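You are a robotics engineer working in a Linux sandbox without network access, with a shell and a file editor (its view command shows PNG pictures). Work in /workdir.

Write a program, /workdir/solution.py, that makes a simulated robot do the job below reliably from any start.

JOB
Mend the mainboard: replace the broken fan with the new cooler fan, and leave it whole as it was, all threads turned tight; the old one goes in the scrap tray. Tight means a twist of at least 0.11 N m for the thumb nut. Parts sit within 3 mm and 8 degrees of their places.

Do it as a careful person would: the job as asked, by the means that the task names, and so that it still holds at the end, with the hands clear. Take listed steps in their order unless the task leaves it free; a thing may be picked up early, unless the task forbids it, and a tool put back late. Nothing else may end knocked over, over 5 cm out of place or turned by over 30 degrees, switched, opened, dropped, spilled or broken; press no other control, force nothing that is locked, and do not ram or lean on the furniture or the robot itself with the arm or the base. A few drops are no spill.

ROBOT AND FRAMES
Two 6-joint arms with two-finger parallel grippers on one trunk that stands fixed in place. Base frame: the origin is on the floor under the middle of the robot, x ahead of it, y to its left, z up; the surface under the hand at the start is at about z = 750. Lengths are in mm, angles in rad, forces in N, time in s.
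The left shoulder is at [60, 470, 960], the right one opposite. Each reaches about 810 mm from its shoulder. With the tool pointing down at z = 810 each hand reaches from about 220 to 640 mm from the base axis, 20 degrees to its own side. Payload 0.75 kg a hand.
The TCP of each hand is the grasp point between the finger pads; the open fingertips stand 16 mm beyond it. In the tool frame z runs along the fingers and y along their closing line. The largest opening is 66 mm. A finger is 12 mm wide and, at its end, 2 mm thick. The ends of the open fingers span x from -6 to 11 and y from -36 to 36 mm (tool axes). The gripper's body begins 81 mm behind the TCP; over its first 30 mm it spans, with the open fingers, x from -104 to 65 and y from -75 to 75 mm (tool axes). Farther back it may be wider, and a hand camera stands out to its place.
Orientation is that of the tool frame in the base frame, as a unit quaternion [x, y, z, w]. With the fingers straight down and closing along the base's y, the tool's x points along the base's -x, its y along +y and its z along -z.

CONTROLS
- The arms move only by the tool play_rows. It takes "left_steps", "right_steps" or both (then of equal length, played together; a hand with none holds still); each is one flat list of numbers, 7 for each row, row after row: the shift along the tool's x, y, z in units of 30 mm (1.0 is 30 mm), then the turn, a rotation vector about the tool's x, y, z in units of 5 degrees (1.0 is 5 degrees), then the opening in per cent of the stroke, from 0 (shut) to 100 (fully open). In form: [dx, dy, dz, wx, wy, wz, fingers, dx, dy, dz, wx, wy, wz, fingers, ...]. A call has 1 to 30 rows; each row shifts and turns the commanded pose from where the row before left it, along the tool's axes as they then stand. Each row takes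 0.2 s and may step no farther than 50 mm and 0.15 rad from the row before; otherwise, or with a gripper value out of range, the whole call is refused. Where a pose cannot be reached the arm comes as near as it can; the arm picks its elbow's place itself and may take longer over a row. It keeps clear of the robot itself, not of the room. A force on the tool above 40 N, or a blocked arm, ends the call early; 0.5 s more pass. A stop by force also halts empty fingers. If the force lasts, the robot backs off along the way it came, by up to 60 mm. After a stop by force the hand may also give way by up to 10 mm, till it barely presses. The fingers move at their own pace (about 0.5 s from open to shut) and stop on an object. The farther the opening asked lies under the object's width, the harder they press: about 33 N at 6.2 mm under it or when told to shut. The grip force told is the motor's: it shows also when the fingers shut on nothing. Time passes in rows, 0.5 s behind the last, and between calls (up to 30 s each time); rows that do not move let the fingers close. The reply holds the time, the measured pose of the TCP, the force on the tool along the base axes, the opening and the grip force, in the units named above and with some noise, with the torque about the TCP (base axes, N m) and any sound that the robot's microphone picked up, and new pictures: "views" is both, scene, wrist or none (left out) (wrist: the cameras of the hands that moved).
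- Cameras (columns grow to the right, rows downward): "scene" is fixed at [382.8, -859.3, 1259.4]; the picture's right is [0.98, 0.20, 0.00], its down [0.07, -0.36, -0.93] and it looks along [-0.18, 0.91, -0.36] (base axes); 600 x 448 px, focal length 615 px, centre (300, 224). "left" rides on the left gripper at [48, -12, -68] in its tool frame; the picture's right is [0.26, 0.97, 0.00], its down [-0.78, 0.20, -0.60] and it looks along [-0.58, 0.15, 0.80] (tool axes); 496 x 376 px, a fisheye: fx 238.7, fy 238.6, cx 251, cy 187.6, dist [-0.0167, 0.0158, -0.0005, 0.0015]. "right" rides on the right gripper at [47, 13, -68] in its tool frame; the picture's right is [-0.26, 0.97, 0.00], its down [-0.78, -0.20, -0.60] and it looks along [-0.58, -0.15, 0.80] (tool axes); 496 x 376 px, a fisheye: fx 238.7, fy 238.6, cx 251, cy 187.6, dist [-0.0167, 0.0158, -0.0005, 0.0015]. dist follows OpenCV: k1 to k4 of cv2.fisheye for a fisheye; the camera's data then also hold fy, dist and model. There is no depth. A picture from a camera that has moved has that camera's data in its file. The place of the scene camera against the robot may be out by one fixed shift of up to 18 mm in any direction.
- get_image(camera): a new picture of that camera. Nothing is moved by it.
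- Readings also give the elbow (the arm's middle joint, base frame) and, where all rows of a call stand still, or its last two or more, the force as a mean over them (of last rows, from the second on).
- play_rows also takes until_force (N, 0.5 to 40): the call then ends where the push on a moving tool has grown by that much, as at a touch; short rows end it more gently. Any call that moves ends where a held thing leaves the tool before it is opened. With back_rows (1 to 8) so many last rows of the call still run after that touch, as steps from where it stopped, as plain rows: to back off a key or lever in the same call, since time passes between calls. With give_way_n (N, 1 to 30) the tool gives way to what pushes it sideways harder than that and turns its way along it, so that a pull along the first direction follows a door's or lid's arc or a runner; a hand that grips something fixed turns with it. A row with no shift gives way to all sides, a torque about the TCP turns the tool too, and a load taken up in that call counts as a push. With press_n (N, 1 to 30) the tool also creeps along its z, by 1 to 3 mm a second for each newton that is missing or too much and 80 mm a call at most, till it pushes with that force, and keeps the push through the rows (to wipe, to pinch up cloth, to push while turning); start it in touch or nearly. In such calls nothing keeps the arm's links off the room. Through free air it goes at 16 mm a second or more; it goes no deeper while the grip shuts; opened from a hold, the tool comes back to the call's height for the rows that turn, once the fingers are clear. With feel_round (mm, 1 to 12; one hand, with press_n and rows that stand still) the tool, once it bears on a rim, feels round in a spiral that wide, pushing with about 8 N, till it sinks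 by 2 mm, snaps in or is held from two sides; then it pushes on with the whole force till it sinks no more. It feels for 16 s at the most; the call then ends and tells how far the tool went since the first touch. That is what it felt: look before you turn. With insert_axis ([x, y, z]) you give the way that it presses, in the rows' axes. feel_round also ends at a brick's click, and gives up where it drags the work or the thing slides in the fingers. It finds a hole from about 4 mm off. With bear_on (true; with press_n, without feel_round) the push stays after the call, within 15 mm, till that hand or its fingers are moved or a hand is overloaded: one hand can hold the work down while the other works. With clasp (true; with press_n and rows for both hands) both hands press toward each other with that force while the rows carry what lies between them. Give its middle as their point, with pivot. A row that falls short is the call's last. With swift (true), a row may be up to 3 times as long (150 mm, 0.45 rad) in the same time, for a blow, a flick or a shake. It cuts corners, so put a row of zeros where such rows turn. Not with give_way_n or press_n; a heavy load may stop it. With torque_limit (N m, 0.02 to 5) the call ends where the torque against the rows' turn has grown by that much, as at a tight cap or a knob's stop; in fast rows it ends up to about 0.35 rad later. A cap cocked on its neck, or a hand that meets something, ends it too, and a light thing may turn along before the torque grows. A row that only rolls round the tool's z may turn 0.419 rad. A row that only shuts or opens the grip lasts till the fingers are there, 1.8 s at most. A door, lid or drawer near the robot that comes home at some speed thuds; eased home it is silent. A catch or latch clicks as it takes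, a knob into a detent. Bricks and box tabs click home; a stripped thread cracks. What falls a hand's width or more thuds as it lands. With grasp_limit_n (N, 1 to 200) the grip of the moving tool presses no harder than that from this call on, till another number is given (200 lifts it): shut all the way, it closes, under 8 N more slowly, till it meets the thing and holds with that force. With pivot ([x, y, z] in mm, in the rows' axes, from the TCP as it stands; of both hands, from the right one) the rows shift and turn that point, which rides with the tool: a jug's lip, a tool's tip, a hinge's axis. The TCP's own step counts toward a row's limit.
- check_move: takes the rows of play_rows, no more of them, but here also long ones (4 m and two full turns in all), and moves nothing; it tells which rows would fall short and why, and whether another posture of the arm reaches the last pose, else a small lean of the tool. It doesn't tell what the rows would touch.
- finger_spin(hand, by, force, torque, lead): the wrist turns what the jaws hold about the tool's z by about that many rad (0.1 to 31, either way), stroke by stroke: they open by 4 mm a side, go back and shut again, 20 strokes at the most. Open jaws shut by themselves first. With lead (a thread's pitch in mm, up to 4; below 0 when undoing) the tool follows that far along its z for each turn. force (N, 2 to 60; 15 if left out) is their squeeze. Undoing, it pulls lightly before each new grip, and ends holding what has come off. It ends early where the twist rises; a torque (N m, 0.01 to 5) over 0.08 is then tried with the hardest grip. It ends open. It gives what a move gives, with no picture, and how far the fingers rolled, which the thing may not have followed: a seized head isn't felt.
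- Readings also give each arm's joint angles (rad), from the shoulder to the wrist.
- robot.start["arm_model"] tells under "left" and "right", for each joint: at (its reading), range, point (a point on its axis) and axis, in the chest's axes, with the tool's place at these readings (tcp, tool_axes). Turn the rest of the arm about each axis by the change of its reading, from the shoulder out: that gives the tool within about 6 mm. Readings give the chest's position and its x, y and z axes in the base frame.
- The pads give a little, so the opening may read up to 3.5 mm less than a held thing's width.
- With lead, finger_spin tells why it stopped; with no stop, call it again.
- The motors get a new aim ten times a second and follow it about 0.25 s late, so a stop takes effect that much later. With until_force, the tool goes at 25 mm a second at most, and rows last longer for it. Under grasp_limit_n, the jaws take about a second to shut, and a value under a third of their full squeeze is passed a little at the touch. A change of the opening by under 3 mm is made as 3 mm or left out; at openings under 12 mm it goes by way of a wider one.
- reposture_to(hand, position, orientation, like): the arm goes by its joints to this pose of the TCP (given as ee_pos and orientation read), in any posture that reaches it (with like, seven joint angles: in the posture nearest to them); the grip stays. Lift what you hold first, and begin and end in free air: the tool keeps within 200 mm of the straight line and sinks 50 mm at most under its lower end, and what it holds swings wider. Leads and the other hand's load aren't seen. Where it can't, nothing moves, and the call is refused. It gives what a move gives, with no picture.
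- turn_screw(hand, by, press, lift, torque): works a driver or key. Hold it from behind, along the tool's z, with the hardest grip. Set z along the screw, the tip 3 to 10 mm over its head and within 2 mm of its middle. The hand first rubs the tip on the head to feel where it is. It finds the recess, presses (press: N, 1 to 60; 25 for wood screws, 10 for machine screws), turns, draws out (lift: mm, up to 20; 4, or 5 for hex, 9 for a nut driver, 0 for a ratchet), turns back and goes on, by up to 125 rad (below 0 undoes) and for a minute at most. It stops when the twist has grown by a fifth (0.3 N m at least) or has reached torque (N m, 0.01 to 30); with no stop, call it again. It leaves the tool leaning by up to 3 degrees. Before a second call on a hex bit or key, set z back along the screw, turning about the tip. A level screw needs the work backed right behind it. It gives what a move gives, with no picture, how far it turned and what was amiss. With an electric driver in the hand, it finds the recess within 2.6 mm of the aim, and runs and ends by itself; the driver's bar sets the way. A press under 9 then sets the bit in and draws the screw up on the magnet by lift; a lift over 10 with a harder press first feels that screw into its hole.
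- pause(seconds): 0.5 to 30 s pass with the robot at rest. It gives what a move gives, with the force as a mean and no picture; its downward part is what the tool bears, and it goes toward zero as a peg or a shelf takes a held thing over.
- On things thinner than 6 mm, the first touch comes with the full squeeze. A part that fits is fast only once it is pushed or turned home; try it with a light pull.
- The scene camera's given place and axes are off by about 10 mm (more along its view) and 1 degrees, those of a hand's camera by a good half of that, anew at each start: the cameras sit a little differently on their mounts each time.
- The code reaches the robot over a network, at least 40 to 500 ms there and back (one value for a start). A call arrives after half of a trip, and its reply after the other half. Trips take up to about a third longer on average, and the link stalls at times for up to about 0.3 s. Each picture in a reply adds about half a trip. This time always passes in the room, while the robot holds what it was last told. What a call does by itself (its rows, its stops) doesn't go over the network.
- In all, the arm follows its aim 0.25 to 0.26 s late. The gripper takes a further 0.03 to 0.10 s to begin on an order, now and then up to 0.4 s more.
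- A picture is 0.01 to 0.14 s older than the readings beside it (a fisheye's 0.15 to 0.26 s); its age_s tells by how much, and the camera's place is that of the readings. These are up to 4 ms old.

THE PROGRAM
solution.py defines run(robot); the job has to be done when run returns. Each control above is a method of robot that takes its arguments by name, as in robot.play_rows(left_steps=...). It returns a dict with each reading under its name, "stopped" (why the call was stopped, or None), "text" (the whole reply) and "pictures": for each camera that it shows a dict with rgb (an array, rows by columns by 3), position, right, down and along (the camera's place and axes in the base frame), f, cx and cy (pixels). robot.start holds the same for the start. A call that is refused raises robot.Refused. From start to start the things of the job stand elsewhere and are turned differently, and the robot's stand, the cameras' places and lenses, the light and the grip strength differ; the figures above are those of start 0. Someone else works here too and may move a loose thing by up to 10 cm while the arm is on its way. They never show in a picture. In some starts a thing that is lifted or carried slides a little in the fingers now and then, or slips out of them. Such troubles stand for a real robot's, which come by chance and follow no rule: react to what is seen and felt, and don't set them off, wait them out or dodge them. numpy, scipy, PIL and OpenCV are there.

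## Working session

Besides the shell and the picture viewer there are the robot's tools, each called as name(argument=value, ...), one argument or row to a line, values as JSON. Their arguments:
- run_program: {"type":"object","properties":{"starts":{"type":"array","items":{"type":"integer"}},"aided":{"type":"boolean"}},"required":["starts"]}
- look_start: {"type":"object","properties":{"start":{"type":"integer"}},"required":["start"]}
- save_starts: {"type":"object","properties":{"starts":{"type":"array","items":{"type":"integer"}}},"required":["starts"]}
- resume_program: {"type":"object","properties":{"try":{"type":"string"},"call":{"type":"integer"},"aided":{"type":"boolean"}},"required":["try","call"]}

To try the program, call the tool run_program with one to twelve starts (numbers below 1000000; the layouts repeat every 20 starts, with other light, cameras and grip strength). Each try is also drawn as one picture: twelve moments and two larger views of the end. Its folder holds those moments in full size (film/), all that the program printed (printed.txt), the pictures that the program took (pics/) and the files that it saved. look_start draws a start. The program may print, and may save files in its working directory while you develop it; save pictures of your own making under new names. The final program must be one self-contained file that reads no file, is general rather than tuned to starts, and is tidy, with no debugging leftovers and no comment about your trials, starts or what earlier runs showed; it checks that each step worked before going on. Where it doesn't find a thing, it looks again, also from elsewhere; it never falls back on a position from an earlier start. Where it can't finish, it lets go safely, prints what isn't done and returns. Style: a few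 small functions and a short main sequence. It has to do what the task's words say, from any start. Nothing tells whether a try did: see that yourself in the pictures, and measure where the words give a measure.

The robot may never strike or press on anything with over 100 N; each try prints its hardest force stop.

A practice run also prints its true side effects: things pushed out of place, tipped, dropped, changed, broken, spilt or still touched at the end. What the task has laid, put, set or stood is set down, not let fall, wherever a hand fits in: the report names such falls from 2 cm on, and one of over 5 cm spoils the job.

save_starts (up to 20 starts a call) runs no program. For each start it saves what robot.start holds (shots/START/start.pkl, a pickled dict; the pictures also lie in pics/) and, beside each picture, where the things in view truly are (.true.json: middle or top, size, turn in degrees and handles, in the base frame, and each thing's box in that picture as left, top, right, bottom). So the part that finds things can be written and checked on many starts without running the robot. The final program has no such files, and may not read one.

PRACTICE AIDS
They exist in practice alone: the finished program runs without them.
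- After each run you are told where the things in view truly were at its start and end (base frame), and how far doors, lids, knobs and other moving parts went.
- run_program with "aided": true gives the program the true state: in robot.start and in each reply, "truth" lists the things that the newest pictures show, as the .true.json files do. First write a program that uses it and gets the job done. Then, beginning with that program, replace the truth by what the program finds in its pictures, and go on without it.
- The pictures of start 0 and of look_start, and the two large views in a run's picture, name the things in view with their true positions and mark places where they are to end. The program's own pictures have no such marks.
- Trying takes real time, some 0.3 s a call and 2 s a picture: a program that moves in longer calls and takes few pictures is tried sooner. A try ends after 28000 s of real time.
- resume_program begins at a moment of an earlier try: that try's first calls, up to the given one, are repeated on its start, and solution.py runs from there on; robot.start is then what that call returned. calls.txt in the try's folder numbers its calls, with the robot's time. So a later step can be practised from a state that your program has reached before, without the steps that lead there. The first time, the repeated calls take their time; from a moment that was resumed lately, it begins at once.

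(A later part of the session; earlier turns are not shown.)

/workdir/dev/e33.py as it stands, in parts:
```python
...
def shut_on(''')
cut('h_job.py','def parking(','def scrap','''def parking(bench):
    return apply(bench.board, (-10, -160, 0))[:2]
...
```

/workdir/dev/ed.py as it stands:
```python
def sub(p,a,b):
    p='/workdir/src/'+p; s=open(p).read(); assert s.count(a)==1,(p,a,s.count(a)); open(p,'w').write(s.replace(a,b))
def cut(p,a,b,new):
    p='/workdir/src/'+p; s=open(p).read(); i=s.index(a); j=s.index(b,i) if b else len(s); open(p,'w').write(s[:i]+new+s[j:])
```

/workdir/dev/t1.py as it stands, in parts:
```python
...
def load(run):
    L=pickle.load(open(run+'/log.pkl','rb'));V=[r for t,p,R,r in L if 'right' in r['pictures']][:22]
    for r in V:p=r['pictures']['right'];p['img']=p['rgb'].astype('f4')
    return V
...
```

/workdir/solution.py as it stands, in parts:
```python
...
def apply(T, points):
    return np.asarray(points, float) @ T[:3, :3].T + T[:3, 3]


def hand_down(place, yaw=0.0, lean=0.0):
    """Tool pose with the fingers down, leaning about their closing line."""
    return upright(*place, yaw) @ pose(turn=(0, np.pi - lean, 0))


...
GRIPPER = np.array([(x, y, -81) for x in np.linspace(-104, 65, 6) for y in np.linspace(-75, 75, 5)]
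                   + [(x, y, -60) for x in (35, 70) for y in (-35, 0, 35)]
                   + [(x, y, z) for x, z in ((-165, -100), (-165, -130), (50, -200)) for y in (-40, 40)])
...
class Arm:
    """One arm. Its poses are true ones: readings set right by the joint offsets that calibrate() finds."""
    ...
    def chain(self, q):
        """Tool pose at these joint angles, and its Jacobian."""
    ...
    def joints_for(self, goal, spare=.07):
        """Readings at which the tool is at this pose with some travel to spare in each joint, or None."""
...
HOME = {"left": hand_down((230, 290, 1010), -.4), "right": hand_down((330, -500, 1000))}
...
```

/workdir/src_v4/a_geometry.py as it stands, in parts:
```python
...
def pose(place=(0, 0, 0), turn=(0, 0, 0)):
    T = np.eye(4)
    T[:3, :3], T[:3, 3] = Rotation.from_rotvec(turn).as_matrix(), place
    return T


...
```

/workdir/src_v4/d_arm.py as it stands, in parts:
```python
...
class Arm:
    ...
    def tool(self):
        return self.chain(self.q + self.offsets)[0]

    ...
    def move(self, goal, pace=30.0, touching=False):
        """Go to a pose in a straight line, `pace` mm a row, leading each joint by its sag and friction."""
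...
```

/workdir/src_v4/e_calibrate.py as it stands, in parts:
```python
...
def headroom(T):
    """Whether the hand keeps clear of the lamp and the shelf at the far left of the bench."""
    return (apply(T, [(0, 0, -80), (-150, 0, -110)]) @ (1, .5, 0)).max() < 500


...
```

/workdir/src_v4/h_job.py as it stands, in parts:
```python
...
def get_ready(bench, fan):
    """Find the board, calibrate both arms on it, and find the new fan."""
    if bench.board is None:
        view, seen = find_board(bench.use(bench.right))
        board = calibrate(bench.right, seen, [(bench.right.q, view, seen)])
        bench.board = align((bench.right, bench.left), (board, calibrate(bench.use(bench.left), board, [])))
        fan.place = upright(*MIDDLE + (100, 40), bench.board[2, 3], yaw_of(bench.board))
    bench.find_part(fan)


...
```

save_starts(
  starts=[1040,1041,1042,1043,1044,1045,1046,1047,1048,1049,1050,1051,1052,1053,1054,1055,1056,1057,1058,1059],
)

```text
shots/1040: start.pkl, pics/000_scene.true.json, pics/000_right.true.json, pics/000_left.true.json
shots/1041: start.pkl, pics/000_scene.true.json, pics/000_right.true.json, pics/000_left.true.json
shots/1042: start.pkl, pics/000_scene.true.json, pics/000_right.true.json, pics/000_left.true.json
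shots/1043: start.pkl, pics/000_scene.true.json, pics/000_right.true.json, pics/000_left.true.json
shots/1044: start.pkl, pics/000_scene.true.json, pics/000_right.true.json, pics/000_left.true.json
shots/1045: start.pkl, pics/000_scene.true.json, pics/000_right.true.json, pics/000_left.true.json
shots/1046: start.pkl, pics/000_scene.true.json, pics/000_right.true.json, pics/000_left.true.json
shots/1047: start.pkl, pics/000_scene.true.json, pics/000_right.true.json, pics/000_left.true.json
shots/1048: start.pkl, pics/000_scene.true.json, pics/000_right.true.json, pics/000_left.true.json
shots/1049: start.pkl, pics/000_scene.true.json, pics/000_right.true.json, pics/000_left.true.json
shots/1050: start.pkl, pics/000_scene.true.json, pics/000_right.true.json, pics/000_left.true.json
shots/1051: start.pkl, pics/000_scene.true.json, pics/000_right.true.json, pics/000_left.true.json
shots/1052: start.pkl, pics/000_scene.true.json, pics/000_right.true.json, pics/000_left.true.json
shots/1053: start.pkl, pics/000_scene.true.json, pics/000_right.true.json, pics/000_left.true.json
shots/1054: start.pkl, pics/000_scene.true.json, pics/000_right.true.json, pics/000_left.true.json
shots/1055: start.pkl, pics/000_scene.true.json, pics/000_right.true.json, pics/000_left.true.json
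shots/1056: start.pkl, pics/000_scene.true.json, pics/000_right.true.json, pics/000_left.true.json
shots/1057: start.pkl, pics/000_scene.true.json, pics/000_right.true.json, pics/000_left.true.json
shots/1058: start.pkl, pics/000_scene.true.json, pics/000_right.true.json, pics/000_left.true.json
shots/1059: start.pkl, pics/000_scene.true.json, pics/000_right.true.json, pics/000_left.true.json
```

```bash
cd /workdir; cat > dev/w1.py <<'E'
import pickle,glob,numpy as np,sys,json
np.set_printoptions(precision=0,suppress=True,linewidth=200)
for n in sorted((int(p.split('/')[1]) for p in glob.glob('shots/*/start.pkl')),key=lambda n:(n%20,n)):
    s=pickle.load(open(f'shots/{n}/start.pkl','rb'))
    T={}
    for k in ('scene','left','right'):
        for x in json.load(open(f'shots/{n}/pics/000_{k}.true.json')): T[x['name']]=x
    g=lambda k:[int(v) for v in (*T[k].get('centre',T[k].get('top'))[:2],T[k]['yaw'])] if k in T else None
    print(n,'L',np.array(s['left_ee_pos']),'R',np.array(s['right_ee_pos']),'brd',g('mainboard'),'fan',g('cooler fan'),'tray',g('scrap'),'cov',g('computer side cover'))
E
python3 dev/w1.py
```

```text
Traceback (most recent call last):
  File "/workdir/dev/w1.py", line 7, in <module>
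    for x in json.load(open(f'shots/{n}/pics/000_{k}.true.json')): T[x['name']]=x
                                                                     ~^^^^^^^^
TypeError: string indices must be integers, not 'str'
```

```bash
cd /workdir; sed -i "s/for x in json.load(open(f'shots\/{n}\/pics\/000_{k}.true.json')): T/t=json.load(open(f'shots\/{n}\/pics\/000_{k}.true.json'))\n        for x in (t if isinstance(t,list) else t.get('things',t)): T/" dev/w1.py; python3 dev/w1.py
```

```text
0 L [352.  20. 992.] R [ 395. -470. 1035.] brd [288, -144, -90] fan [345, 142, -86] tray [265, 242, 133] cov None
1000 L [ 352.   28. 1023.] R [ 395. -470. 1035.] brd [288, -144, -90] fan [345, 142, -86] tray [265, 242, 133] cov None
1020 L [350.  41. 992.] R [ 395. -470. 1035.] brd [288, -144, -90] fan [345, 142, -86] tray [265, 242, 133] cov None
1040 L [352.  13. 992.] R [ 395. -470. 1035.] brd [288, -144, -90] fan [345, 142, -86] tray [265, 242, 133] cov None
1 L [ 283.   53. 1042.] R [ 402. -332. 1036.] brd [326, -135, -95] fan [387, 30, -86] tray [340, 185, -92] cov None
21 L [351.  19. 992.] R [ 422. -382. 1079.] brd [326, -135, -95] fan [387, 30, -86] tray [340, 185, -92] cov None
1001 L [ 284.   50. 1044.] R [ 388. -375. 1054.] brd [326, -135, -95] fan [387, 30, -86] tray [340, 185, -92] cov None
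1021 L [351.  14. 992.] R [ 368. -302. 1067.] brd [326, -135, -95] fan [387, 30, -86] tray [340, 185, -92] cov None
1041 L [ 350.   36. 1028.] R [ 394. -385. 1022.] brd [326, -135, -95] fan [387, 30, -86] tray [340, 185, -92] cov None
2 L [ 282.   62. 1063.] R [ 398. -334. 1029.] brd [394, -153, -89] fan [399, 84, -80] tray [403, 200, -158] cov None
1002 L [351.  28. 992.] R [ 333. -252. 1114.] brd [394, -153, -89] fan [399, 84, -80] tray [403, 200, -158] cov None
1022 L [350.  37. 993.] R [ 333. -251. 1106.] brd [394, -153, -89] fan [399, 84, -80] tray [403, 200, -158] cov None
1042 L [ 351.   27. 1025.] R [ 357. -327. 1016.] brd [394, -153, -89] fan [399, 84, -80] tray [403, 200, -158] cov None
3 L [349.  44. 992.] R [ 405. -362. 1066.] brd [293, -142, -86] fan [351, 83, -87] tray [290, 235, -92] cov None
1003 L [352.  -2. 992.] R [ 379. -325. 1036.] brd [293, -142, -86] fan [351, 83, -87] tray [290, 235, -92] cov None
1023 L [ 285.   44. 1064.] R [ 337. -248. 1110.] brd [293, -142, -86] fan [351, 83, -87] tray [290, 235, -92] cov None
1043 L [352.  14. 992.] R [ 421. -402. 1064.] brd [293, -142, -86] fan [351, 83, -87] tray [290, 235, -92] cov None
4 L [350.  38. 992.] R [ 367. -281. 1033.] brd [326, -158, -108] fan [397, 113, -87] tray [316, 245, 124] cov None
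1004 L [352.  -3. 991.] R [ 351. -348. 1048.] brd [326, -158, -108] fan [397, 113, -87] tray [316, 245, 124] cov None
1024 L [351.  29. 992.] R [ 415. -388. 1039.] brd [326, -158, -108] fan [397, 113, -87] tray [316, 245, 124] cov None
1044 L [ 350.   40. 1016.] R [ 393. -425. 1045.] brd [326, -158, -108] fan [397, 113, -87] tray [316, 245, 124] cov None
5 L [352.  -1. 992.] R [ 307. -422. 1076.] brd [396, -343, -96] fan [406, -118, -76] tray [413, 64, 71] cov None
25 L [287. -12. 992.] R [ 296. -403. 1028.] brd [396, -343, -96] fan [406, -118, -76] tray [413, 64, 71] cov None
1005 L [ 395.  471. 1035.] R [ 352. -395. 1104.] brd [396, -343, -96] fan [406, -118, -76] tray [413, 64, 71] cov [781, 620, -87]
1025 L [287. -17. 992.] R [ 308. -322. 1058.] brd [396, -343, -96] fan [406, -118, -76] tray [413, 64, 71] cov None
1045 L [ 395.  471. 1035.] R [ 337. -416. 1061.] brd [396, -343, -96] fan [406, -118, -76] tray [413, 64, 71] cov [780, 620, -87]
6 L [349.  45. 992.] R [ 345. -282. 1023.] brd [381, -109, -76] fan [427, 89, -80] tray [432, 186, 82] cov None
1006 L [340.  91. 993.] R [ 299. -189. 1120.] brd [381, -109, -76] fan [427, 89, -80] tray [432, 186, 82] cov None
1026 L [347.  62. 992.] R [ 348. -230. 1024.] brd [381, -109, -76] fan [427, 89, -80] tray [432, 186, 82] cov None
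1046 L [ 280.   69. 1058.] R [ 376. -289. 1056.] brd [381, -109, -76] fan [427, 89, -80] tray [432, 186, 82] cov None
7 L [288.  -6. 992.] R [ 402. -391. 1086.] brd [325, -176, -83] fan [367, 8, -79] tray [340, 135, -92] cov None
1007 L [ 288.   20. 1040.] R [ 421. -371. 1090.] brd [325, -176, -83] fan [367, 8, -79] tray [340, 135, -92] cov None
1027 L [287. -21. 992.] R [ 292. -338. 1072.] brd [325, -176, -83] fan [367, 8, -79] tray [340, 135, -92] cov None
1047 L [353.   9. 994.] R [ 403. -395. 1107.] brd [325, -176, -83] fan [367, 8, -79] tray [340, 135, -92] cov None
8 L [353.  -2. 992.] R [ 311. -409. 1020.] brd [322, -256, -107] fan [370, 5, -82] tray [352, 93, -167] cov None
1008 L [287. -22. 992.] R [ 354. -424. 1111.] brd [322, -256, -107] fan [370, 5, -82] tray [352, 93, -167] cov None
1028 L [287. -25. 992.] R [ 309. -430. 1020.] brd [322, -256, -107] fan [370, 5, -82] tray [352, 93, -167] cov None
1048 L [287. -25. 992.] R [ 271. -375. 1040.] brd [322, -256, -107] fan [370, 5, -82] tray [352, 93, -167] cov None
9 L [ 285.   48. 1062.] R [ 340. -242. 1102.] brd [385, -126, -96] fan [420, 58, -85] tray [390, 235, -92] cov None
1009 L [ 278.   79. 1070.] R [ 375. -243. 1018.] brd [385, -126, -96] fan [420, 58, -85] tray [390, 235, -92] cov None
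1029 L [351.  34. 992.] R [ 330. -257. 1112.] brd [385, -126, -96] fan [420, 58, -85] tray [390, 235, -92] cov None
1049 L [340.  90. 993.] R [ 292. -199. 1108.] brd [385, -126, -96] fan [420, 58, -85] tray [390, 235, -92] cov None
10 L [286. -33. 992.] R [ 288. -304. 1120.] brd [450, -266, -88] fan [504, -41, -83] tray [440, 135, -92] cov None
1010 L [286. -30. 992.] R [ 410. -419. 1092.] brd [450, -266, -88] fan [504, -41, -83] tray [440, 135, -92] cov None
1030 L [288. -18. 992.] R [ 329. -377. 1061.] brd [450, -266, -88] fan [504, -41, -83] tray [440, 135, -92] cov None
1050 L [288.  -8. 992.] R [ 348. -455. 1045.] brd [450, -266, -88] fan [504, -41, -83] tray [440, 135, -92] cov None
11 L [ 347.   60. 1017.] R [ 300. -187. 1097.] brd [328, -119, -81] fan [363, 71, -81] tray [340, 185, -92] cov None
1011 L [346.  64. 993.] R [ 410. -324. 1078.] brd [328, -119, -81] fan [363, 71, -81] tray [340, 185, -92] cov None
1031 L [348.  49. 993.] R [ 342. -296. 1068.] brd [328, -119, -81] fan [363, 71, -81] tray [340, 185, -92] cov None
1051 L [ 283.   57. 1058.] R [ 337. -247. 1081.] brd [328, -119, -81] fan [363, 71, -81] tray [340, 185, -92] cov None
12 L [ 288.   -8. 1020.] R [ 327. -260. 1115.] brd [381, -184, -89] fan [404, 54, -79] tray [390, 185, -92] cov None
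1012 L [351.   9. 992.] R [ 369. -379. 1062.] brd [381, -184, -89] fan [404, 54, -79] tray [390, 185, -92] cov None
1032 L [287. -14. 992.] R [ 353. -345. 1032.] brd [381, -184, -89] fan [404, 54, -79] tray [390, 185, -92] cov None
1052 L [351.  19. 992.] R [ 432. -357. 1060.] brd [381, -184, -89] fan [404, 54, -79] tray [390, 185, -92] cov None
13 L [ 350.   40. 1014.] R [ 369. -248. 1038.] brd [374, -131, -89] fan [415, 64, -78] tray [390, 235, -92] cov None
1013 L [ 284.   52. 1067.] R [ 294. -195. 1098.] brd [374, -131, -89] fan [415, 64, -78] tray [390, 235, -92] cov None
1033 L [ 340.   94. 1031.] R [ 428. -320. 1042.] brd [374, -131, -89] fan [415, 64, -78] tray [390, 235, -92] cov None
1053 L [ 349.   49. 1033.] R [ 353. -223. 1064.] brd [374, -131, -89] fan [415, 64, -78] tray [390, 235, -92] cov None
14 L [351.  21. 992.] R [ 347. -311. 1101.] brd [331, -149, -103] fan [370, 155, -82] tray [345, 249, -172] cov None
1014 L [ 288.   14. 1045.] R [ 289. -202. 1121.] brd [331, -149, -103] fan [370, 155, -82] tray [345, 249, -172] cov None
1034 L [349.  45. 992.] R [ 339. -244. 1072.] brd [331, -149, -103] fan [370, 155, -82] tray [345, 249, -172] cov None
1054 L [ 348.   52. 1034.] R [ 413. -340. 1024.] brd [331, -149, -103] fan [370, 155, -82] tray [345, 249, -172] cov None
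15 L [286. -24. 992.] R [ 306. -327. 1043.] brd [297, -286, -87] fan [372, -90, -89] tray [314, 104, -2] cov None
35 L [ 395.  471. 1035.] R [ 262. -409. 1026.] brd [297, -286, -87] fan [372, -90, -89] tray [314, 104, -2] cov [680, 670, -87]
1015 L [353.  -4. 995.] R [ 338. -388. 1050.] brd [297, -286, -87] fan [372, -90, -89] tray [314, 104, -2] cov None
1035 L [ 395.  471. 1035.] R [ 271. -391. 1038.] brd [297, -286, -87] fan [372, -90, -89] tray [314, 104, -2] cov [680, 670, -87]
1055 L [285. -32. 992.] R [ 377. -429. 1023.] brd [297, -286, -87] fan [372, -90, -89] tray [314, 104, -2] cov None
16 L [ 349.   52. 1036.] R [ 340. -243. 1039.] brd [340, -144, -102] fan [370, 105, -82] tray [345, 217, -49] cov None
1016 L [ 286.   41. 1055.] R [ 394. -362. 1023.] brd [340, -144, -102] fan [370, 105, -82] tray [345, 217, -49] cov None
1036 L [350.  36. 992.] R [ 343. -238. 1098.] brd [340, -144, -102] fan [370, 105, -82] tray [345, 217, -49] cov None
1056 L [347.  61. 992.] R [ 292. -200. 1110.] brd [340, -144, -102] fan [370, 105, -82] tray [345, 217, -49] cov None
17 L [285. -35. 992.] R [ 327. -415. 1122.] brd [346, -263, -84] fan [390, -45, -86] tray [340, 135, -92] cov None
1017 L [353.  -3. 991.] R [ 282. -379. 1036.] brd [346, -263, -84] fan [390, -45, -86] tray [340, 135, -92] cov None
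1037 L [286. -22. 992.] R [ 285. -347. 1017.] brd [346, -263, -84] fan [390, -45, -86] tray [340, 135, -92] cov None
1057 L [288.  -4. 992.] R [ 279. -404. 1068.] brd [346, -263, -84] fan [390, -45, -86] tray [340, 135, -92] cov None
18 L [ 288.   17. 1067.] R [ 389. -378. 1072.] brd [338, -153, -79] fan [370, 55, -82] tray [340, 185, -92] cov None
1018 L [ 287.   26. 1062.] R [ 370. -370. 1072.] brd [338, -153, -79] fan [370, 55, -82] tray [340, 185, -92] cov None
1038 L [351.  11. 992.] R [ 412. -381. 1020.] brd [338, -153, -79] fan [370, 55, -82] tray [340, 185, -92] cov None
1058 L [ 288.   -5. 1025.] R [ 340. -298. 1049.] brd [338, -153, -79] fan [370, 55, -82] tray [340, 185, -92] cov None
19 L [ 284.   49. 1061.] R [ 315. -274. 1118.] brd [388, -135, -86] fan [432, 14, -85] tray [390, 135, -92] cov None
1019 L [ 282.   59. 1061.] R [ 299. -189. 1117.] brd [388, -135, -86] fan [432, 14, -85] tray [390, 135, -92] cov None
1039 L [345.  66. 993.] R [ 438. -403. 1041.] brd [388, -135, -86] fan [432, 14, -85] tray [390, 135, -92] cov None
1059 L [349.  44. 992.] R [ 427. -346. 1073.] brd [388, -135, -86] fan [432, 14, -85] tray [390, 135, -92] cov None
```

```bash
cd /workdir; cat > dev/w2.py <<'E'
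import pickle,sys
sys.path.insert(0,'/workdir')
from solution import *
np.set_printoptions(precision=2,suppress=True,linewidth=200)
class R: start=pickle.load(open('shots/35/start.pkl','rb'))
a=Arm(R,'left'); print(a.range.T)
for lean in (0,.3,.5,.7):
    for x in (170,200,230,260):
        T=hand_down((x,470,1030),0,lean); q=a.joints_for(T)
        out=''
        if q is not None:
            e=a.joints_for(HOME['left']); m=[]
            for s in np.linspace(0,1,30):
                U=a.chain(q+s*(e-q))[0]; U[:3,3]=T[:3,3]+s*(HOME['left']-T)[:3,3]
                P=apply(U,GRIPPER); P=P[(P[:,1]>300)&(P[:,1]<390)]
                if len(P): m.append(P[:,0].max())
            out=max(m), apply(T,GRIPPER)[:,0].min(), apply(T,GRIPPER)[:,0].max()
        print(lean,x,q,out)
E
python3 dev/w2.py
```

```text
[[-3.05 -1.82  0.03 -3.05 -1.83 -3.05]
 [ 3.05  1.22  3.11  3.05  2.2   3.05]]
0 170 [-0.   -0.86  2.33 -0.    1.67 -0.  ] (np.float64(388.69764448165495), np.float64(99.99999999999999), np.float64(335.0))
0 200 [-0.   -0.75  2.29 -0.    1.6  -0.  ] (np.float64(393.87004962359555), np.float64(130.0), np.float64(365.0))
0 230 [-0.   -0.63  2.23 -0.    1.55 -0.  ] (np.float64(399.77831970006355), np.float64(160.0), np.float64(395.0))
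0 260 [-0.   -0.53  2.16 -0.    1.51 -0.  ] (np.float64(416.67891925870606), np.float64(190.0), np.float64(425.0))
0.3 170 [-0.   -1.1   2.43 -0.    1.51 -0.  ] (np.float64(386.3342593171256), np.float64(63.1291342114518), np.float64(298.078500039591))
0.3 200 [-0.   -0.98  2.4  -0.    1.42 -0.  ] (np.float64(390.47219521644706), np.float64(93.1291342114518), np.float64(328.078500039591))
0.3 230 [-0.   -0.86  2.36 -0.    1.34 -0.  ] (np.float64(394.8541028679872), np.float64(123.1291342114518), np.float64(358.078500039591))
0.3 260 [-0.   -0.74  2.31 -0.    1.27 -0.  ] (np.float64(400.55869659152563), np.float64(153.1291342114518), np.float64(388.078500039591))
0.5 170 [ 0.   -1.27  2.5  -0.    1.41 -0.  ] (np.float64(385.0153134638242), np.float64(30.235764184640743), np.float64(266.85856885149116))
0.5 200 [-0.   -1.14  2.49 -0.    1.3  -0.  ] (np.float64(389.1533113953435), np.float64(60.23576418464074), np.float64(296.85856885149116))
0.5 230 [-0.   -1.02  2.46 -0.    1.19 -0.  ] (np.float64(393.2912589905309), np.float64(90.23576418464074), np.float64(326.85856885149116))
0.5 260 [-0.   -0.89  2.43 -0.    1.11 -0.  ] (np.float64(397.42920077625934), np.float64(120.23576418464074), np.float64(356.85856885149116))
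0.7 170 [-0.   -1.45  2.58 -0.    1.31 -0.  ] (np.float64(382.67151494583123), np.float64(2.914353188237328), np.float64(231.77719217817145))
0.7 200 [ 0.   -1.31  2.58 -0.    1.17 -0.  ] (np.float64(386.80917528655493), np.float64(32.91435318823733), np.float64(261.77719217817145))
0.7 230 [-0.   -1.18  2.57 -0.    1.05 -0.  ] (np.float64(390.9472397708032), np.float64(62.91435318823733), np.float64(291.77719217817145))
0.7 260 [-0.   -1.04  2.54 -0.    0.94 -0.  ] (np.float64(395.0852008661835), np.float64(92.91435318823733), np.float64(321.77719217817145))
```

```bash
cd /workdir; python3 - <<'E'
import sys; sys.path.insert(0,'dev')
from ed import *
sub('h_job.py','''    if bench.board is None:
        view, seen''','''    if not headroom(bench.left.tool):  # draw the hand straight out of the shelf before it swings
        bench.left.move(pose((190 - bench.left.tool[0, 3], 0, 0)) @ bench.left.tool)
    if bench.board is None:
        view, seen''')
E
awk '/===== put_on dust filter/{f=1} f{print} /===== put_on grille/{exit}' runs/028_start41/log.txt | cut -c1-170
```

```text
1031 ===== put_on dust filter call 584
1037 look take_from_bench<put_on 586
1037   peaks [0.95 0.77]
1037   fit dust filter 0.94 0 [ 0.62  0.22 -0.21 -0.04  0.03 -0.08]
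1037 seen dust filter [ 265.46 -393.09  749.06    0.      0.     -5.83] False
1040 look take_from_bench<put_on 588
1040   peaks [0.96 0.77]
1040   fit dust filter 0.87 0 [-0.43  0.27  0.2  -0.19  0.21  0.1 ]
1040 seen dust filter [ 265.06 -392.78  749.26    0.      0.     -5.73] False
1043   settled 1 [0.57 0.21 0.4 ] [2.8, 0.6, 2.9]
1045 shut dust filter 48.8 33.3 [ 4.09 -0.28 17.59] [2.8, 1.8, 0.3] call 591
1047 look take_from_bench<put_on 593
1047   fit dust filter 0.84 0 [ 0.45 -0.05  0.12 -0.1   0.01  0.1 ]
1055 look see_load_and_board<put_on 596
1055   fit dust filter 0.9 0 [-0.06  0.01 -4.43  0.06 -0.3  -0.13]
1055   board 0.95 0 [ 1.65  1.46 -0.08  0.18 -0.31  0.03]
1057   settled 0 [ 0.57  0.35 -1.04] [0.2, 1.2, 3.6]
1058 look see_load_and_board<line_up 598
1058   fit dust filter 0.91 0 [ 0.01 -0.04 -0.03 -0.11 -0.07 -0.05]
1058   board 0.95 0 [-1.49 -1.8  -0.1  -0.34  0.29  0.08]
1060   settled 1 [-0.09 -0.04  0.35] [-3.3, -1.7, 0.0]
1061   slide 0 [ 1.94  1.69 32.99  0.36 -0.45 -0.07] [1.4, 2.5, 3.6] [0. 0.]
1062   slide 0 [ 0.48  1.67 31.44  0.57 -0.22  0.27] [5.4, 7.8, -0.2] [-1.16 -1.02]
1063   slide 0 [ 0.39  0.83 29.18  0.45 -0.49 -0.1 ] [2.3, 0.8, 3.3] [-1.45 -1.5 ]
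1064   slide 0 [ 0.34  0.75 28.55  0.56 -0.34 -0.19] [3.5, 3.4, 4.1] [-1.5 -1.5]
1066   slide 1 [ 0.38  0.72 28.14  0.52 -0.31 -0.13] [1.3, 2.0, 3.7] [-1.5 -1.5]
1067   slide 2 [ 0.41  0.69 27.99  0.47 -0.36 -0.16] [2.8, 3.9, 3.2] [-1.5 -1.5]
1068   slide 3 [ 0.26  0.71 27.76  0.58 -0.15 -0.19] [1.7, 1.4, 4.0] [-1.5 -1.5]
1069   slide 4 [ 0.23  0.75 27.64  0.53 -0.21 -0.18] [3.5, 5.1, 2.9] [-1.5 -1.5]
1070   slide 5 [ 0.18  0.68 27.36  0.56 -0.23 -0.18] [4.1, 4.6, 3.7] [-1.5 -1.5]
1071   slide 6 [ 0.25  0.62 27.29  0.53 -0.27 -0.15] [4.0, 5.1, 3.0] [-1.5 -1.5]
1072   slide 7 [ 0.23  0.55 27.19  0.49 -0.29 -0.13] [4.2, 4.5, 2.4] [-1.5 -1.5]
1074 WORDS stopped in row 2 (right hand): the held thing left the tool; the commanded pose is now the measured one
1074 MISHAP stopped in row 2 (right hand): the held thing left the tool; the commanded pose is now the measured one call 612
1076 dropped dust filter [ 334.41 -138.49  883.06   -7.76 -179.77   -0.12]
1083 look find_board<recover 617
1087 look find_board<recover 619
1087   board 0.91 1 [-23.22  -1.46   1.57   0.39   0.03   0.1 ]
1092 look see_on_studs<recover 621
1092   board 0.96 0 [ 0.37 -1.18  0.25 -0.16  0.18  0.01]
1092   fit dust filter 0.86 0 [-0.26 -0.34 -0.32 -0.37  0.04  0.24]
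1092 seat dust filter [-0.26 -0.34 -0.32 -0.37  0.04  0.24]
1092 ===== put_on dust filter call 621
1096 look see_on_studs<put_on 624
1096   board 0.96 0 [ 1.08  1.56 -0.03  0.26 -0.14  0.05]
1096   fit dust filter 0.83 0 [-0.24 -0.41 -0.45 -0.12 -0.41  0.15]
1096 seat dust filter [-0.24 -0.41 -0.45 -0.12 -0.41  0.15]
1096 ===== put_on grille call 624
```

```bash
cd /workdir; cat > dev/w3.py <<'E'
import glob,re,sys,collections
tot=collections.Counter()
for p in sorted(sum((glob.glob(f'runs/{r}_start*/log.txt') for r in sys.argv[1:]),[])):
    part=None;seq=[];held=None
    def flush():
        if seq:
            tot[part]+=1
            mx=max(c for c,*_ in seq)
            if mx>=2: print(p.split('/')[1],part,'n',len(seq),'stalls',[(h,c,f,a) for i,(c,h,f,a) in enumerate(seq) if c>=2 and (i+1==len(seq) or seq[i+1][0]==0)])
    for l in open(p):
        m=re.search(r'===== \w+ (.*) call',l)
        if m: flush();part=m.group(1);seq=[]
        m=re.search(r'slide (\d+) \[(.*?)\] \[(.*?)\] \[(.*?)\]',l)
        if m:
            v=[float(x) for x in m.group(2).split()]
            seq.append((int(m.group(1)),round(v[2]),m.group(3).replace(' ',''),','.join(m.group(4).split())))
    flush()
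print(tot)
E
python3 dev/w3.py 026 027 028 | cut -c1-250
```

```text
026_start31 air duct n 42 stalls [(38, 2, '0.4,-0.6,2.5', '-0.92,-0.36'), (15, 2, '1.4,3.0,2.4', '-1.5,-1.5'), (13, 3, '2.5,2.8,2.7', '-1.5,-0.66'), (7, 6, '5.6,6.5,-2.8', '-1.5,-0.83')]
026_start31 grille n 17 stalls [(22, 2, '4.8,4.3,3.4', '-1.5,1.4'), (14, 3, '1.0,1.3,3.3', '-1.5,0.84')]
027_start19 cooler fan n 52 stalls [(44, 6, '-3.0,-1.5,2.6', '-1.13,-0.54'), (38, 6, '0.7,1.7,4.4', '-1.47,-1.01'), (33, 4, '0.2,1.3,2.5', '-1.15,-1.2'), (30, 7, '3.6,3.3,2.8', '-1.07,-1.5')]
027_start20 cooler fan n 51 stalls [(62, 5, '2.1,3.1,2.2', '-1.5,-0.18'), (63, 7, '0.8,1.9,2.4', '-1.5,-0.03'), (47, 6, '3.8,7.2,3.6', '-1.5,-1.5')]
027_start20 air duct n 26 stalls [(47, 7, '3.1,3.5,11.9', '-1.5,-1.21'), (44, 2, '1.2,2.1,3.0', '-1.5,1.19')]
027_start32 spacer n 14 stalls [(11, 7, '2.0,3.9,11.2', '-0.64,-0.87')]
027_start32 spacer n 17 stalls [(11, 7, '4.2,2.7,9.8', '-1.5,-1.5')]
028_start33 cooler fan n 31 stalls [(12, 2, '3.2,4.4,2.3', '-0.4,-0.58')]
028_start33 grille n 13 stalls [(8, 3, '1.5,2.3,3.7', '-1.48,-1.5')]
028_start35 cooler fan n 31 stalls [(48, 7, '-0.2,-2.5,8.6', '-1.5,0.32')]
028_start35 air duct n 29 stalls [(31, 7, '3.1,2.6,3.6', '-1.5,-1.5')]
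028_start36 cooler fan n 72 stalls [(61, 3, '0.3,0.0,2.8', '-1.42,0.23'), (52, 2, '2.9,1.6,3.0', '-1.48,0.04'), (49, 2, '0.9,0.1,2.5', '-1.41,-0.41'), (47, 7, '5.6,4.0,7.2', '-1.5,-1.5'), (46, 7, '-0.8,0.4,2.8', '0.39,-1.5'), (35, 2, '-0.1,0.2,3.5', 
028_start36 dust filter n 27 stalls [(19, 7, '0.3,0.5,10.3', '-1.5,-1.5'), (16, 7, '4.6,4.5,3.7', '-1.5,-1.5')]
028_start36 spacer n 14 stalls [(15, 7, '2.3,3.5,8.4', '1.5,-1.5')]
028_start37 air duct n 61 stalls [(47, 7, '1.7,-0.5,12.2', '-1.5,1.5'), (45, 3, '6.8,5.1,-1.3', '-1.5,-1.5'), (33, 7, '-9.6,-7.9,11.2', '-1.25,0.09'), (33, 7, '1.7,-0.2,13.8', '-1.5,-0.89'), (33, 7, '2.6,-0.2,13.3', '-1.5,0.21'), (33, 7, '4.2,3.2,10.
028_start37 grille n 34 stalls [(10, 7, '-1.5,-0.9,14.1', '-1.5,0.'), (10, 7, '4.3,1.8,10.9', '-1.5,1.5'), (10, 7, '-2.0,-1.5,12.1', '-1.5,0.37')]
028_start38 cooler fan n 31 stalls [(48, 7, '1.5,1.8,8.5', '-1.5,-1.5')]
028_start38 air duct n 39 stalls [(24, 2, '-0.2,0.7,4.6', '-1.03,-1.5'), (18, 2, '1.1,2.5,4.7', '-0.86,-1.5'), (9, 6, '-2.5,-2.8,2.5', '-1.25,-1.5'), (4, 7, '1.7,3.4,4.2', '-1.48,-1.5')]
028_start38 spacer n 12 stalls [(6, 2, '-5.6,-6.2,1.9', '0.15,0.71')]
028_start39 cooler fan n 56 stalls [(51, 2, '3.5,3.0,1.7', '0.71,-1.13'), (49, 2, '-2.8,-3.1,0.7', '-0.13,-1.12'), (46, 5, '3.8,1.8,1.8', '0.06,-0.32'), (44, 4, '-0.5,-0.9,2.4', '0.28,-0.88'), (39, 4, '0.6,-0.5,1.0', '0.26,-0.59'), (36, 2, '0.2,-0.7,
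028_start39 air duct n 33 stalls [(33, 7, '1.8,1.1,11.8', '-1.24,0.31'), (33, 7, '2.2,1.1,8.8', '-1.5,-0.67')]
028_start39 dust filter n 17 stalls [(18, 5, '1.0,2.2,3.7', '-0.15,-1.13')]
028_start40 air duct n 32 stalls [(33, 7, '0.5,0.7,11.8', '-1.31,-1.5'), (31, 4, '0.0,1.5,2.9', '-0.24,-1.5')]
028_start41 dust filter n 11 stalls [(27, 7, '4.2,4.5,2.4', '-1.5,-1.5')]
028_start41 grille n 11 stalls [(7, 2, '0.6,1.5,4.3', '0.3,0.46')]
028_start42 air duct n 31 stalls [(33, 7, '1.6,0.3,10.3', '-1.5,0.14')]
028_start42 dust filter n 29 stalls [(11, 7, '1.2,0.0,3.6', '-1.5,-1.21')]
028_start43 cooler fan n 37 stalls [(6, 2, '2.9,1.0,3.1', '-1.5,1.05'), (0, 2, '2.3,3.4,3.4', '-1.5,0.33')]
028_start43 air duct n 24 stalls [(33, 7, '0.8,-0.7,10.0', '-1.5,1.5')]
028_start43 dust filter n 21 stalls [(19, 7, '4.4,4.9,11.7', '-1.5,-0.68')]
028_start43 grille n 17 stalls [(10, 7, '3.2,2.8,11.9', '-1.5,-0.39')]
028_start43 spacer n 14 stalls [(6, 4, '-4.3,-5.5,-0.4', '-0.94,-0.17')]
028_start44 dust filter n 20 stalls [(19, 7, '1.3,3.0,11.9', '-0.49,-1.5')]
028_start45 dust filter n 33 stalls [(19, 7, '3.5,1.1,13.4', '-1.5,-1.5'), (19, 7, '-2.0,-1.0,12.2', '-1.5,-1.')]
028_start45 grille n 18 stalls [(19, 3, '2.3,0.8,2.6', '-1.5,1.5'), (8, 3, '3.5,3.5,4.1', '-1.5,-1.5'), (4, 3, '-5.2,-1.1,0.4', '-1.5,-1.5')]
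Counter({'spacer': 30, 'cooler fan': 16, 'air duct': 16, 'grille': 15, 'dust filter': 13})
```

```bash
cd /workdir; awk '/===== put_on air duct/{f=1} f{print} /===== put_on dust/{exit}' runs/028_start37/log.txt | grep -v "look\|peaks" | cut -c1-130 | tail -n +8 | head -95
```

```text
 841   fit air duct 0.88 0 [ 0.38 -0.22  0.97 -0.01 -0.53  0.02]
 847   fit air duct 0.87 0 [-0.19  0.03  0.15 -0.06  0.28 -0.02]
 847   board 0.97 0 [ 0.34 -1.43 -0.02 -0.26 -0.09 -0.01]
 850   settled 1 [ 0.37 -0.   -0.88] [-1.8, -1.3, 1.0]
 851   fit air duct 0.89 0 [ 0.07 -0.01 -0.09 -0.02 -0.18  0.  ]
 851   board 0.96 0 [-0.37 -0.17  0.14 -0.05  0.06  0.18]
 859   settled 7 [0.54 0.04 0.02] [5.0, 3.7, 0.4]
 860   slide 0 [ 1.1  -1.88 47.21 -0.35 -0.31  0.17] [3.7, 1.6, 9.3] [0. 0.]
 861   slide 0 [ 1.31 -1.82 47.2  -0.37 -0.43  0.27] [0.6, -2.4, 13.9] [-0.66  1.13]
 862   slide 1 [ 1.33 -1.85 47.2  -0.36 -0.43  0.09] [0.5, -2.1, 12.5] [-1.45  1.5 ]
 864   slide 2 [ 1.32 -1.82 47.2  -0.36 -0.43 -0.05] [0.7, -2.1, 11.7] [-1.5  1.5]
 865   slide 3 [ 1.33 -1.75 47.21 -0.36 -0.43 -0.05] [0.9, -1.4, 10.8] [-1.5  1.5]
 866   slide 4 [ 1.33 -1.68 47.21 -0.35 -0.43 -0.04] [0.5, -2.8, 12.2] [-1.5  1.5]
 867   slide 5 [ 1.42 -1.59 47.22 -0.35 -0.47 -0.03] [0.7, -0.8, 12.0] [-1.5  1.5]
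 868   slide 6 [ 1.42 -1.59 47.22 -0.35 -0.47 -0.03] [0.2, -2.1, 12.2] [-1.5  1.5]
 869   slide 7 [ 1.51 -1.48 47.16 -0.29 -0.52 -0.04] [1.7, -0.5, 12.2] [-1.5  1.5]
 870   settled 0 [ 0.35 -0.81  0.47] [0.4, 1.3, -4.4]
 871   fit air duct 0.85 0 [-0.02 -0.    0.05 -0.11  0.28 -0.04]
 871   board 0.95 0 [ 1.04  1.89  0.14  0.33 -0.16 -0.14]
 877   settled 5 [-0.08  0.47  0.32] [1.6, 1.0, -1.0]
 878   slide 0 [ 0.94  1.6  47.39  0.21 -0.28 -0.21] [1.3, 1.4, 12.0] [0. 0.]
 879   slide 0 [ 1.23  1.71 47.31  0.24 -0.37 -0.2 ] [-0.3, 1.9, 14.4] [-0.57 -0.96]
 880   slide 1 [ 1.2   1.61 47.5   0.29 -0.38  0.06] [0.3, 1.2, 13.5] [-1.3 -1.5]
 881   slide 2 [ 1.16  1.67 47.38  0.29 -0.43  0.22] [1.0, 2.2, 13.8] [-1.5 -1.5]
 882   slide 3 [-0.26 -1.12 45.36  0.32 -0.56  0.05] [6.8, 5.1, -1.3] [-1.5 -1.5]
 883   slide 0 [-1.05 -1.19 43.02  0.03 -0.15 -0.13] [-5.3, -3.7, -0.1] [-1.35 -0.83]
 884   slide 0 [ 0.5  -0.1  39.82 -0.08  0.04 -0.11] [-7.5, -4.5, 1.9] [-0.72 -0.12]
 885   slide 0 [-0.25  0.17 36.47  0.18 -0.02 -0.18] [0.5, 0.3, 4.1] [-1.02 -0.06]
 886   slide 0 [-0.3  -0.   33.37  0.09 -0.01 -0.08] [2.3, 0.7, 3.8] [-0.87 -0.16]
 887   slide 0 [-0.1   0.09 33.19  0.02 -0.12 -0.18] [-2.5, -1.7, 10.5] [-0.69 -0.16]
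 888   slide 1 [ 0.16 -0.13 32.89  0.07 -0.24 -0.2 ] [-2.5, -0.1, 16.6] [-0.63 -0.21]
 889   slide 2 [ 0.19 -0.06 32.93  0.11 -0.24 -0.21] [-1.4, -1.4, 16.4] [-0.72 -0.13]
 890   slide 3 [ 0.18 -0.02 33.12  0.26 -0.45 -0.23] [0.4, -0.3, 15.1] [-0.84 -0.09]
 891   slide 4 [ 0.14 -0.13 33.17  0.27 -0.44 -0.19] [-2.6, -1.0, 10.4] [-0.94 -0.08]
 892   slide 5 [ 0.17  0.03 33.1   0.04 -0.2  -0.12] [-7.6, -4.9, 6.7] [-1.02 -0.  ]
 894   slide 6 [ 0.2  -0.17 33.02  0.16 -0.41 -0.19] [0.2, -2.0, 15.4] [-1.12 -0.02]
 895   slide 7 [ 0.21  0.07 33.06  0.25 -0.39 -0.18] [-9.6, -7.9, 11.2] [-1.25  0.09]
 896   settled 0 [ 0.4   0.15 -0.53] [-1.1, -0.1, -6.4]
 896   fit air duct 0.86 0 [ 0.04 -0.03 -0.   -0.29 -0.5  -0.09]
 896   board 0.97 0 [-0.9  -0.53  0.02 -0.05  0.22 -0.09]
 903   settled 5 [-0.3   0.27 -0.26] [-1.0, -0.4, -2.6]
 904   slide 0 [ 0.86  0.27 33.67  0.22 -0.27 -0.12] [-2.0, -0.2, 10.9] [0. 0.]
 905   slide 0 [ 1.05  0.16 33.47  0.18 -0.35 -0.11] [-1.6, -1.4, 14.3] [-0.52 -0.16]
 906   slide 1 [ 1.07  0.32 33.4   0.2  -0.49 -0.01] [-0.8, -1.0, 15.4] [-1.15 -0.25]
 907   slide 2 [ 0.95  0.1  33.33  0.26 -0.45 -0.12] [1.0, 0.0, 14.0] [-1.5  -0.45]
 908   slide 3 [ 1.05  0.13 33.4   0.26 -0.49 -0.12] [1.2, 0.6, 13.9] [-1.5  -0.51]
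 909   slide 4 [ 0.98  0.19 33.27  0.29 -0.49 -0.13] [0.1, -0.6, 14.4] [-1.5  -0.58]
 910   slide 5 [ 1.06  0.16 33.28  0.3  -0.49 -0.11] [-1.4, -0.5, 15.8] [-1.5 -0.7]
 911   slide 6 [ 1.06  0.16 33.28  0.3  -0.49 -0.11] [-1.9, -1.7, 12.5] [-1.5 -0.8]
 912   slide 7 [ 1.    0.17 33.28  0.26 -0.5  -0.02] [1.7, -0.2, 13.8] [-1.5  -0.89]
 913   settled 0 [ 0.73  0.68 -0.22] [0.5, -1.0, -5.6]
 914   fit air duct 0.86 0 [ 0.04  0.03  0.    0.03 -0.34  0.05]
 914   board 0.95 0 [-0.02 -0.01 -0.07 -0.04  0.02  0.03]
 916   settled 1 [ 0.35  0.4  -0.38] [-3.0, -2.1, -1.0]
 917   slide 0 [ 0.95  0.08 33.31  0.06 -0.23 -0.04] [0.8, 0.8, 13.0] [0. 0.]
 918   slide 0 [ 0.97  0.07 33.42  0.2  -0.37 -0.02] [-1.5, -0.4, 14.9] [-0.57 -0.05]
 919   slide 1 [ 1.01  0.03 33.25  0.21 -0.4  -0.02] [0.4, -0.4, 15.5] [-1.15 -0.09]
 920   slide 2 [ 1.01 -0.1  33.29  0.2  -0.52  0.01] [1.6, 0.9, 15.1] [-1.5  -0.11]
 921   slide 3 [ 0.95 -0.09 33.23  0.19 -0.54 -0.04] [1.2, 0.1, 12.4] [-1.5  -0.05]
 923   slide 4 [ 0.86 -0.04 33.27  0.19 -0.52  0.08] [-0.9, -0.8, 10.6] [-1.5   0.01]
 924   slide 5 [ 0.88 -0.16 33.26  0.2  -0.51  0.13] [0.5, 0.1, 11.0] [-1.5   0.03]
 925   slide 6 [ 0.81 -0.15 33.26  0.2  -0.5   0.13] [0.8, -0.4, 10.5] [-1.5   0.12]
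 926   slide 7 [ 0.87 -0.17 33.18  0.21 -0.57 -0.09] [2.6, -0.2, 13.3] [-1.5   0.21]
 927   settled 0 [-0.13  0.78 -0.27] [0.6, 0.1, -5.4]
 927   fit air duct 0.9 0 [ 0.   -0.   -0.02 -0.   -0.36 -0.1 ]
 927   board 0.96 0 [ 0.47  0.16 -0.06  0.1  -0.12 -0.04]
 929   settled 0 [-0.04  0.2  -0.62] [-6.1, -2.6, 1.1]
 930   slide 0 [ 0.71  0.42 33.37  0.09 -0.15 -0.09] [1.2, 1.7, 13.2] [0. 0.]
 931   slide 0 [ 0.72  0.33 33.29  0.14 -0.28 -0.08] [-0.3, 0.2, 14.7] [-0.43 -0.25]
 932   slide 1 [ 0.63  0.28 33.27  0.19 -0.34 -0.1 ] [-0.2, -0.2, 14.8] [-0.86 -0.45]
 933   slide 2 [ 0.66  0.3  33.22  0.2  -0.36 -0.1 ] [1.7, 0.8, 13.7] [-1.23 -0.62]
 934   slide 3 [ 0.69  0.29 33.27  0.21 -0.4  -0.09] [1.5, 0.8, 13.4] [-1.5 -0.8]
 935   slide 4 [ 0.62  0.3  33.26  0.21 -0.4  -0.09] [2.7, 3.3, 12.1] [-1.5  -0.97]
 936   slide 5 [ 0.63  0.27 33.19  0.21 -0.39 -0.06] [3.0, 2.6, 11.0] [-1.5  -1.15]
 937   slide 6 [ 0.78  0.23 33.13  0.28 -0.43 -0.1 ] [2.6, 2.3, 11.4] [-1.5  -1.31]
 938   slide 7 [ 0.56  0.16 33.26  0.28 -0.46 -0.03] [4.2, 3.2, 10.6] [-1.5  -1.45]
 943   settled 4 [0.6  0.62 0.5 ] [-3.4, -2.0, 5.3]
 944   fit air duct 0.89 0 [ 0.05  0.    0.04  0.02 -0.36 -0.01]
 944   board 0.95 0 [-1.17 -0.44  0.11 -0.13  0.21 -0.  ]
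 945   settled 0 [-0.02  0.04 -0.21] [-4.7, -2.7, -0.3]
 946   slide 0 [ 0.81 -0.09 31.02 -0.08 -0.04  0.02] [-4.8, -4.0, 0.5] [0. 0.]
 947   slide 0 [ 0.2   0.3  26.94  0.28 -0.28 -0.3 ] [1.6, 0.1, 2.8] [-0.48  0.05]
 948   slide 0 [ 0.15  0.01 22.75  0.16 -0.08 -0.14] [0.8, 0.6, 2.3] [-0.61 -0.13]
 949   slide 0 [ 0.2  -0.06 19.13  0.15 -0.21 -0.09] [2.4, 1.1, 3.9] [-0.7  -0.13]
 950   slide 0 [ 0.15 -0.47 15.45  0.09 -0.2  -0.09] [1.9, 0.3, 3.0] [-0.82 -0.1 ]
 951   slide 0 [ 0.42 -0.39 11.45  0.1  -0.2  -0.15] [2.3, 1.4, 2.1] [-0.91  0.19]
 952   slide 0 [ 0.07 -0.36  7.15  0.01 -0.02 -0.14] [0.8, 0.0, 3.0] [-1.16  0.42]
 953   slide 0 [ 0.46 -0.43  3.69  0.09 -0.21 -0.59] [2.5, 0.3, 4.3] [-1.2   0.64]
 959   board 0.95 0 [ 0.76  0.22 -0.11  0.07 -0.09  0.02]
 959   fit air duct 0.93 0 [ 0.3  -0.34 -1.33  0.25 -1.74 -0.16]
 959 seat air duct [ 0.3  -0.34 -1.33  0.25 -1.74 -0.16]
 959 ===== put_on dust filter call 596
```

```bash
cd /workdir; cat > dev/w4.py <<'E'
import glob,re,sys,collections,numpy as np
np.set_printoptions(precision=2,suppress=True,linewidth=200)
first=[];allv=[]
for p in sorted(sum((glob.glob(f'runs/{r}_start*/log.txt') for r in sys.argv[1:]),[])):
    prev='';rows=[];fr=[]
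    for l in open(p):
        m=re.search(r'slide (\d+) \[(.*?)\] \[(.*?)\] \[(.*?)\]',l)
        if m:
            v=[float(x) for x in m.group(2).split()];f=[float(x) for x in m.group(3).split(',')];a=[float(x) for x in m.group(4).split()]
            if 'settled' in prev: fr.append(v[:2])
            rows.append(v[:2]+f+a)
        prev=l
    rows=np.array(rows)
    if len(rows): print(p.split('/')[1],len(rows),'first err',np.mean(fr,0),np.std(fr,0),'mean err',rows[:,:2].mean(0),'F',rows[:,2:5].mean(0),'aside',rows[:,5:].mean(0))
E
python3 dev/w4.py 028
```

```text
028_start33 98 first err [-0.13  0.41] [0.45 0.54] mean err [0.02 0.17] F [-0.11 -0.04  2.45] aside [-0.27 -0.61]
028_start35 90 first err [-0.26 -0.54] [0.48 0.51] mean err [ 0.02 -0.06] F [-0.08 -0.6   4.68] aside [0.09 0.21]
028_start36 156 first err [-0.13  0.67] [0.67 0.88] mean err [0.07 0.27] F [0.79 0.81 4.85] aside [-0.5 -0.7]
028_start37 154 first err [ 0.58 -0.12] [0.42 0.79] mean err [ 0.51 -0.13] F [ 0.25 -0.15  7.88] aside [-0.69  0.28]
028_start38 111 first err [-0.62 -0.5 ] [0.35 0.44] mean err [0.12 0.14] F [0.74 0.94 4.28] aside [-0.48 -0.21]
028_start39 127 first err [-0.24  0.12] [0.84 0.7 ] mean err [0.06 0.03] F [-0.51 -0.7   3.97] aside [ 0.08 -0.32]
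028_start40 85 first err [ 0.09 -0.01] [0.52 0.55] mean err [0.1  0.12] F [0.47 0.93 4.62] aside [-0.37 -0.61]
028_start41 84 first err [0.36 0.46] [1.   0.79] mean err [0.14 0.18] F [0.92 1.01 3.32] aside [-0.64 -0.44]
028_start42 110 first err [ 0.49 -0.34] [0.79 0.8 ] mean err [ 0.21 -0.03] F [0.4  0.12 3.31] aside [-0.86  0.04]
028_start43 119 first err [-0.24 -0.27] [0.53 0.4 ] mean err [ 0.24 -0.03] F [-0.21 -0.77  4.69] aside [-0.68  0.48]
028_start44 87 first err [-0.06 -0.37] [0.33 0.34] mean err [0.11 0.03] F [-0.17 -0.64  3.99] aside [-0.36 -0.06]
028_start45 108 first err [ 0.2  -0.06] [0.57 0.85] mean err [0.27 0.08] F [0.52 0.23 5.33] aside [-0.58 -0.19]
```

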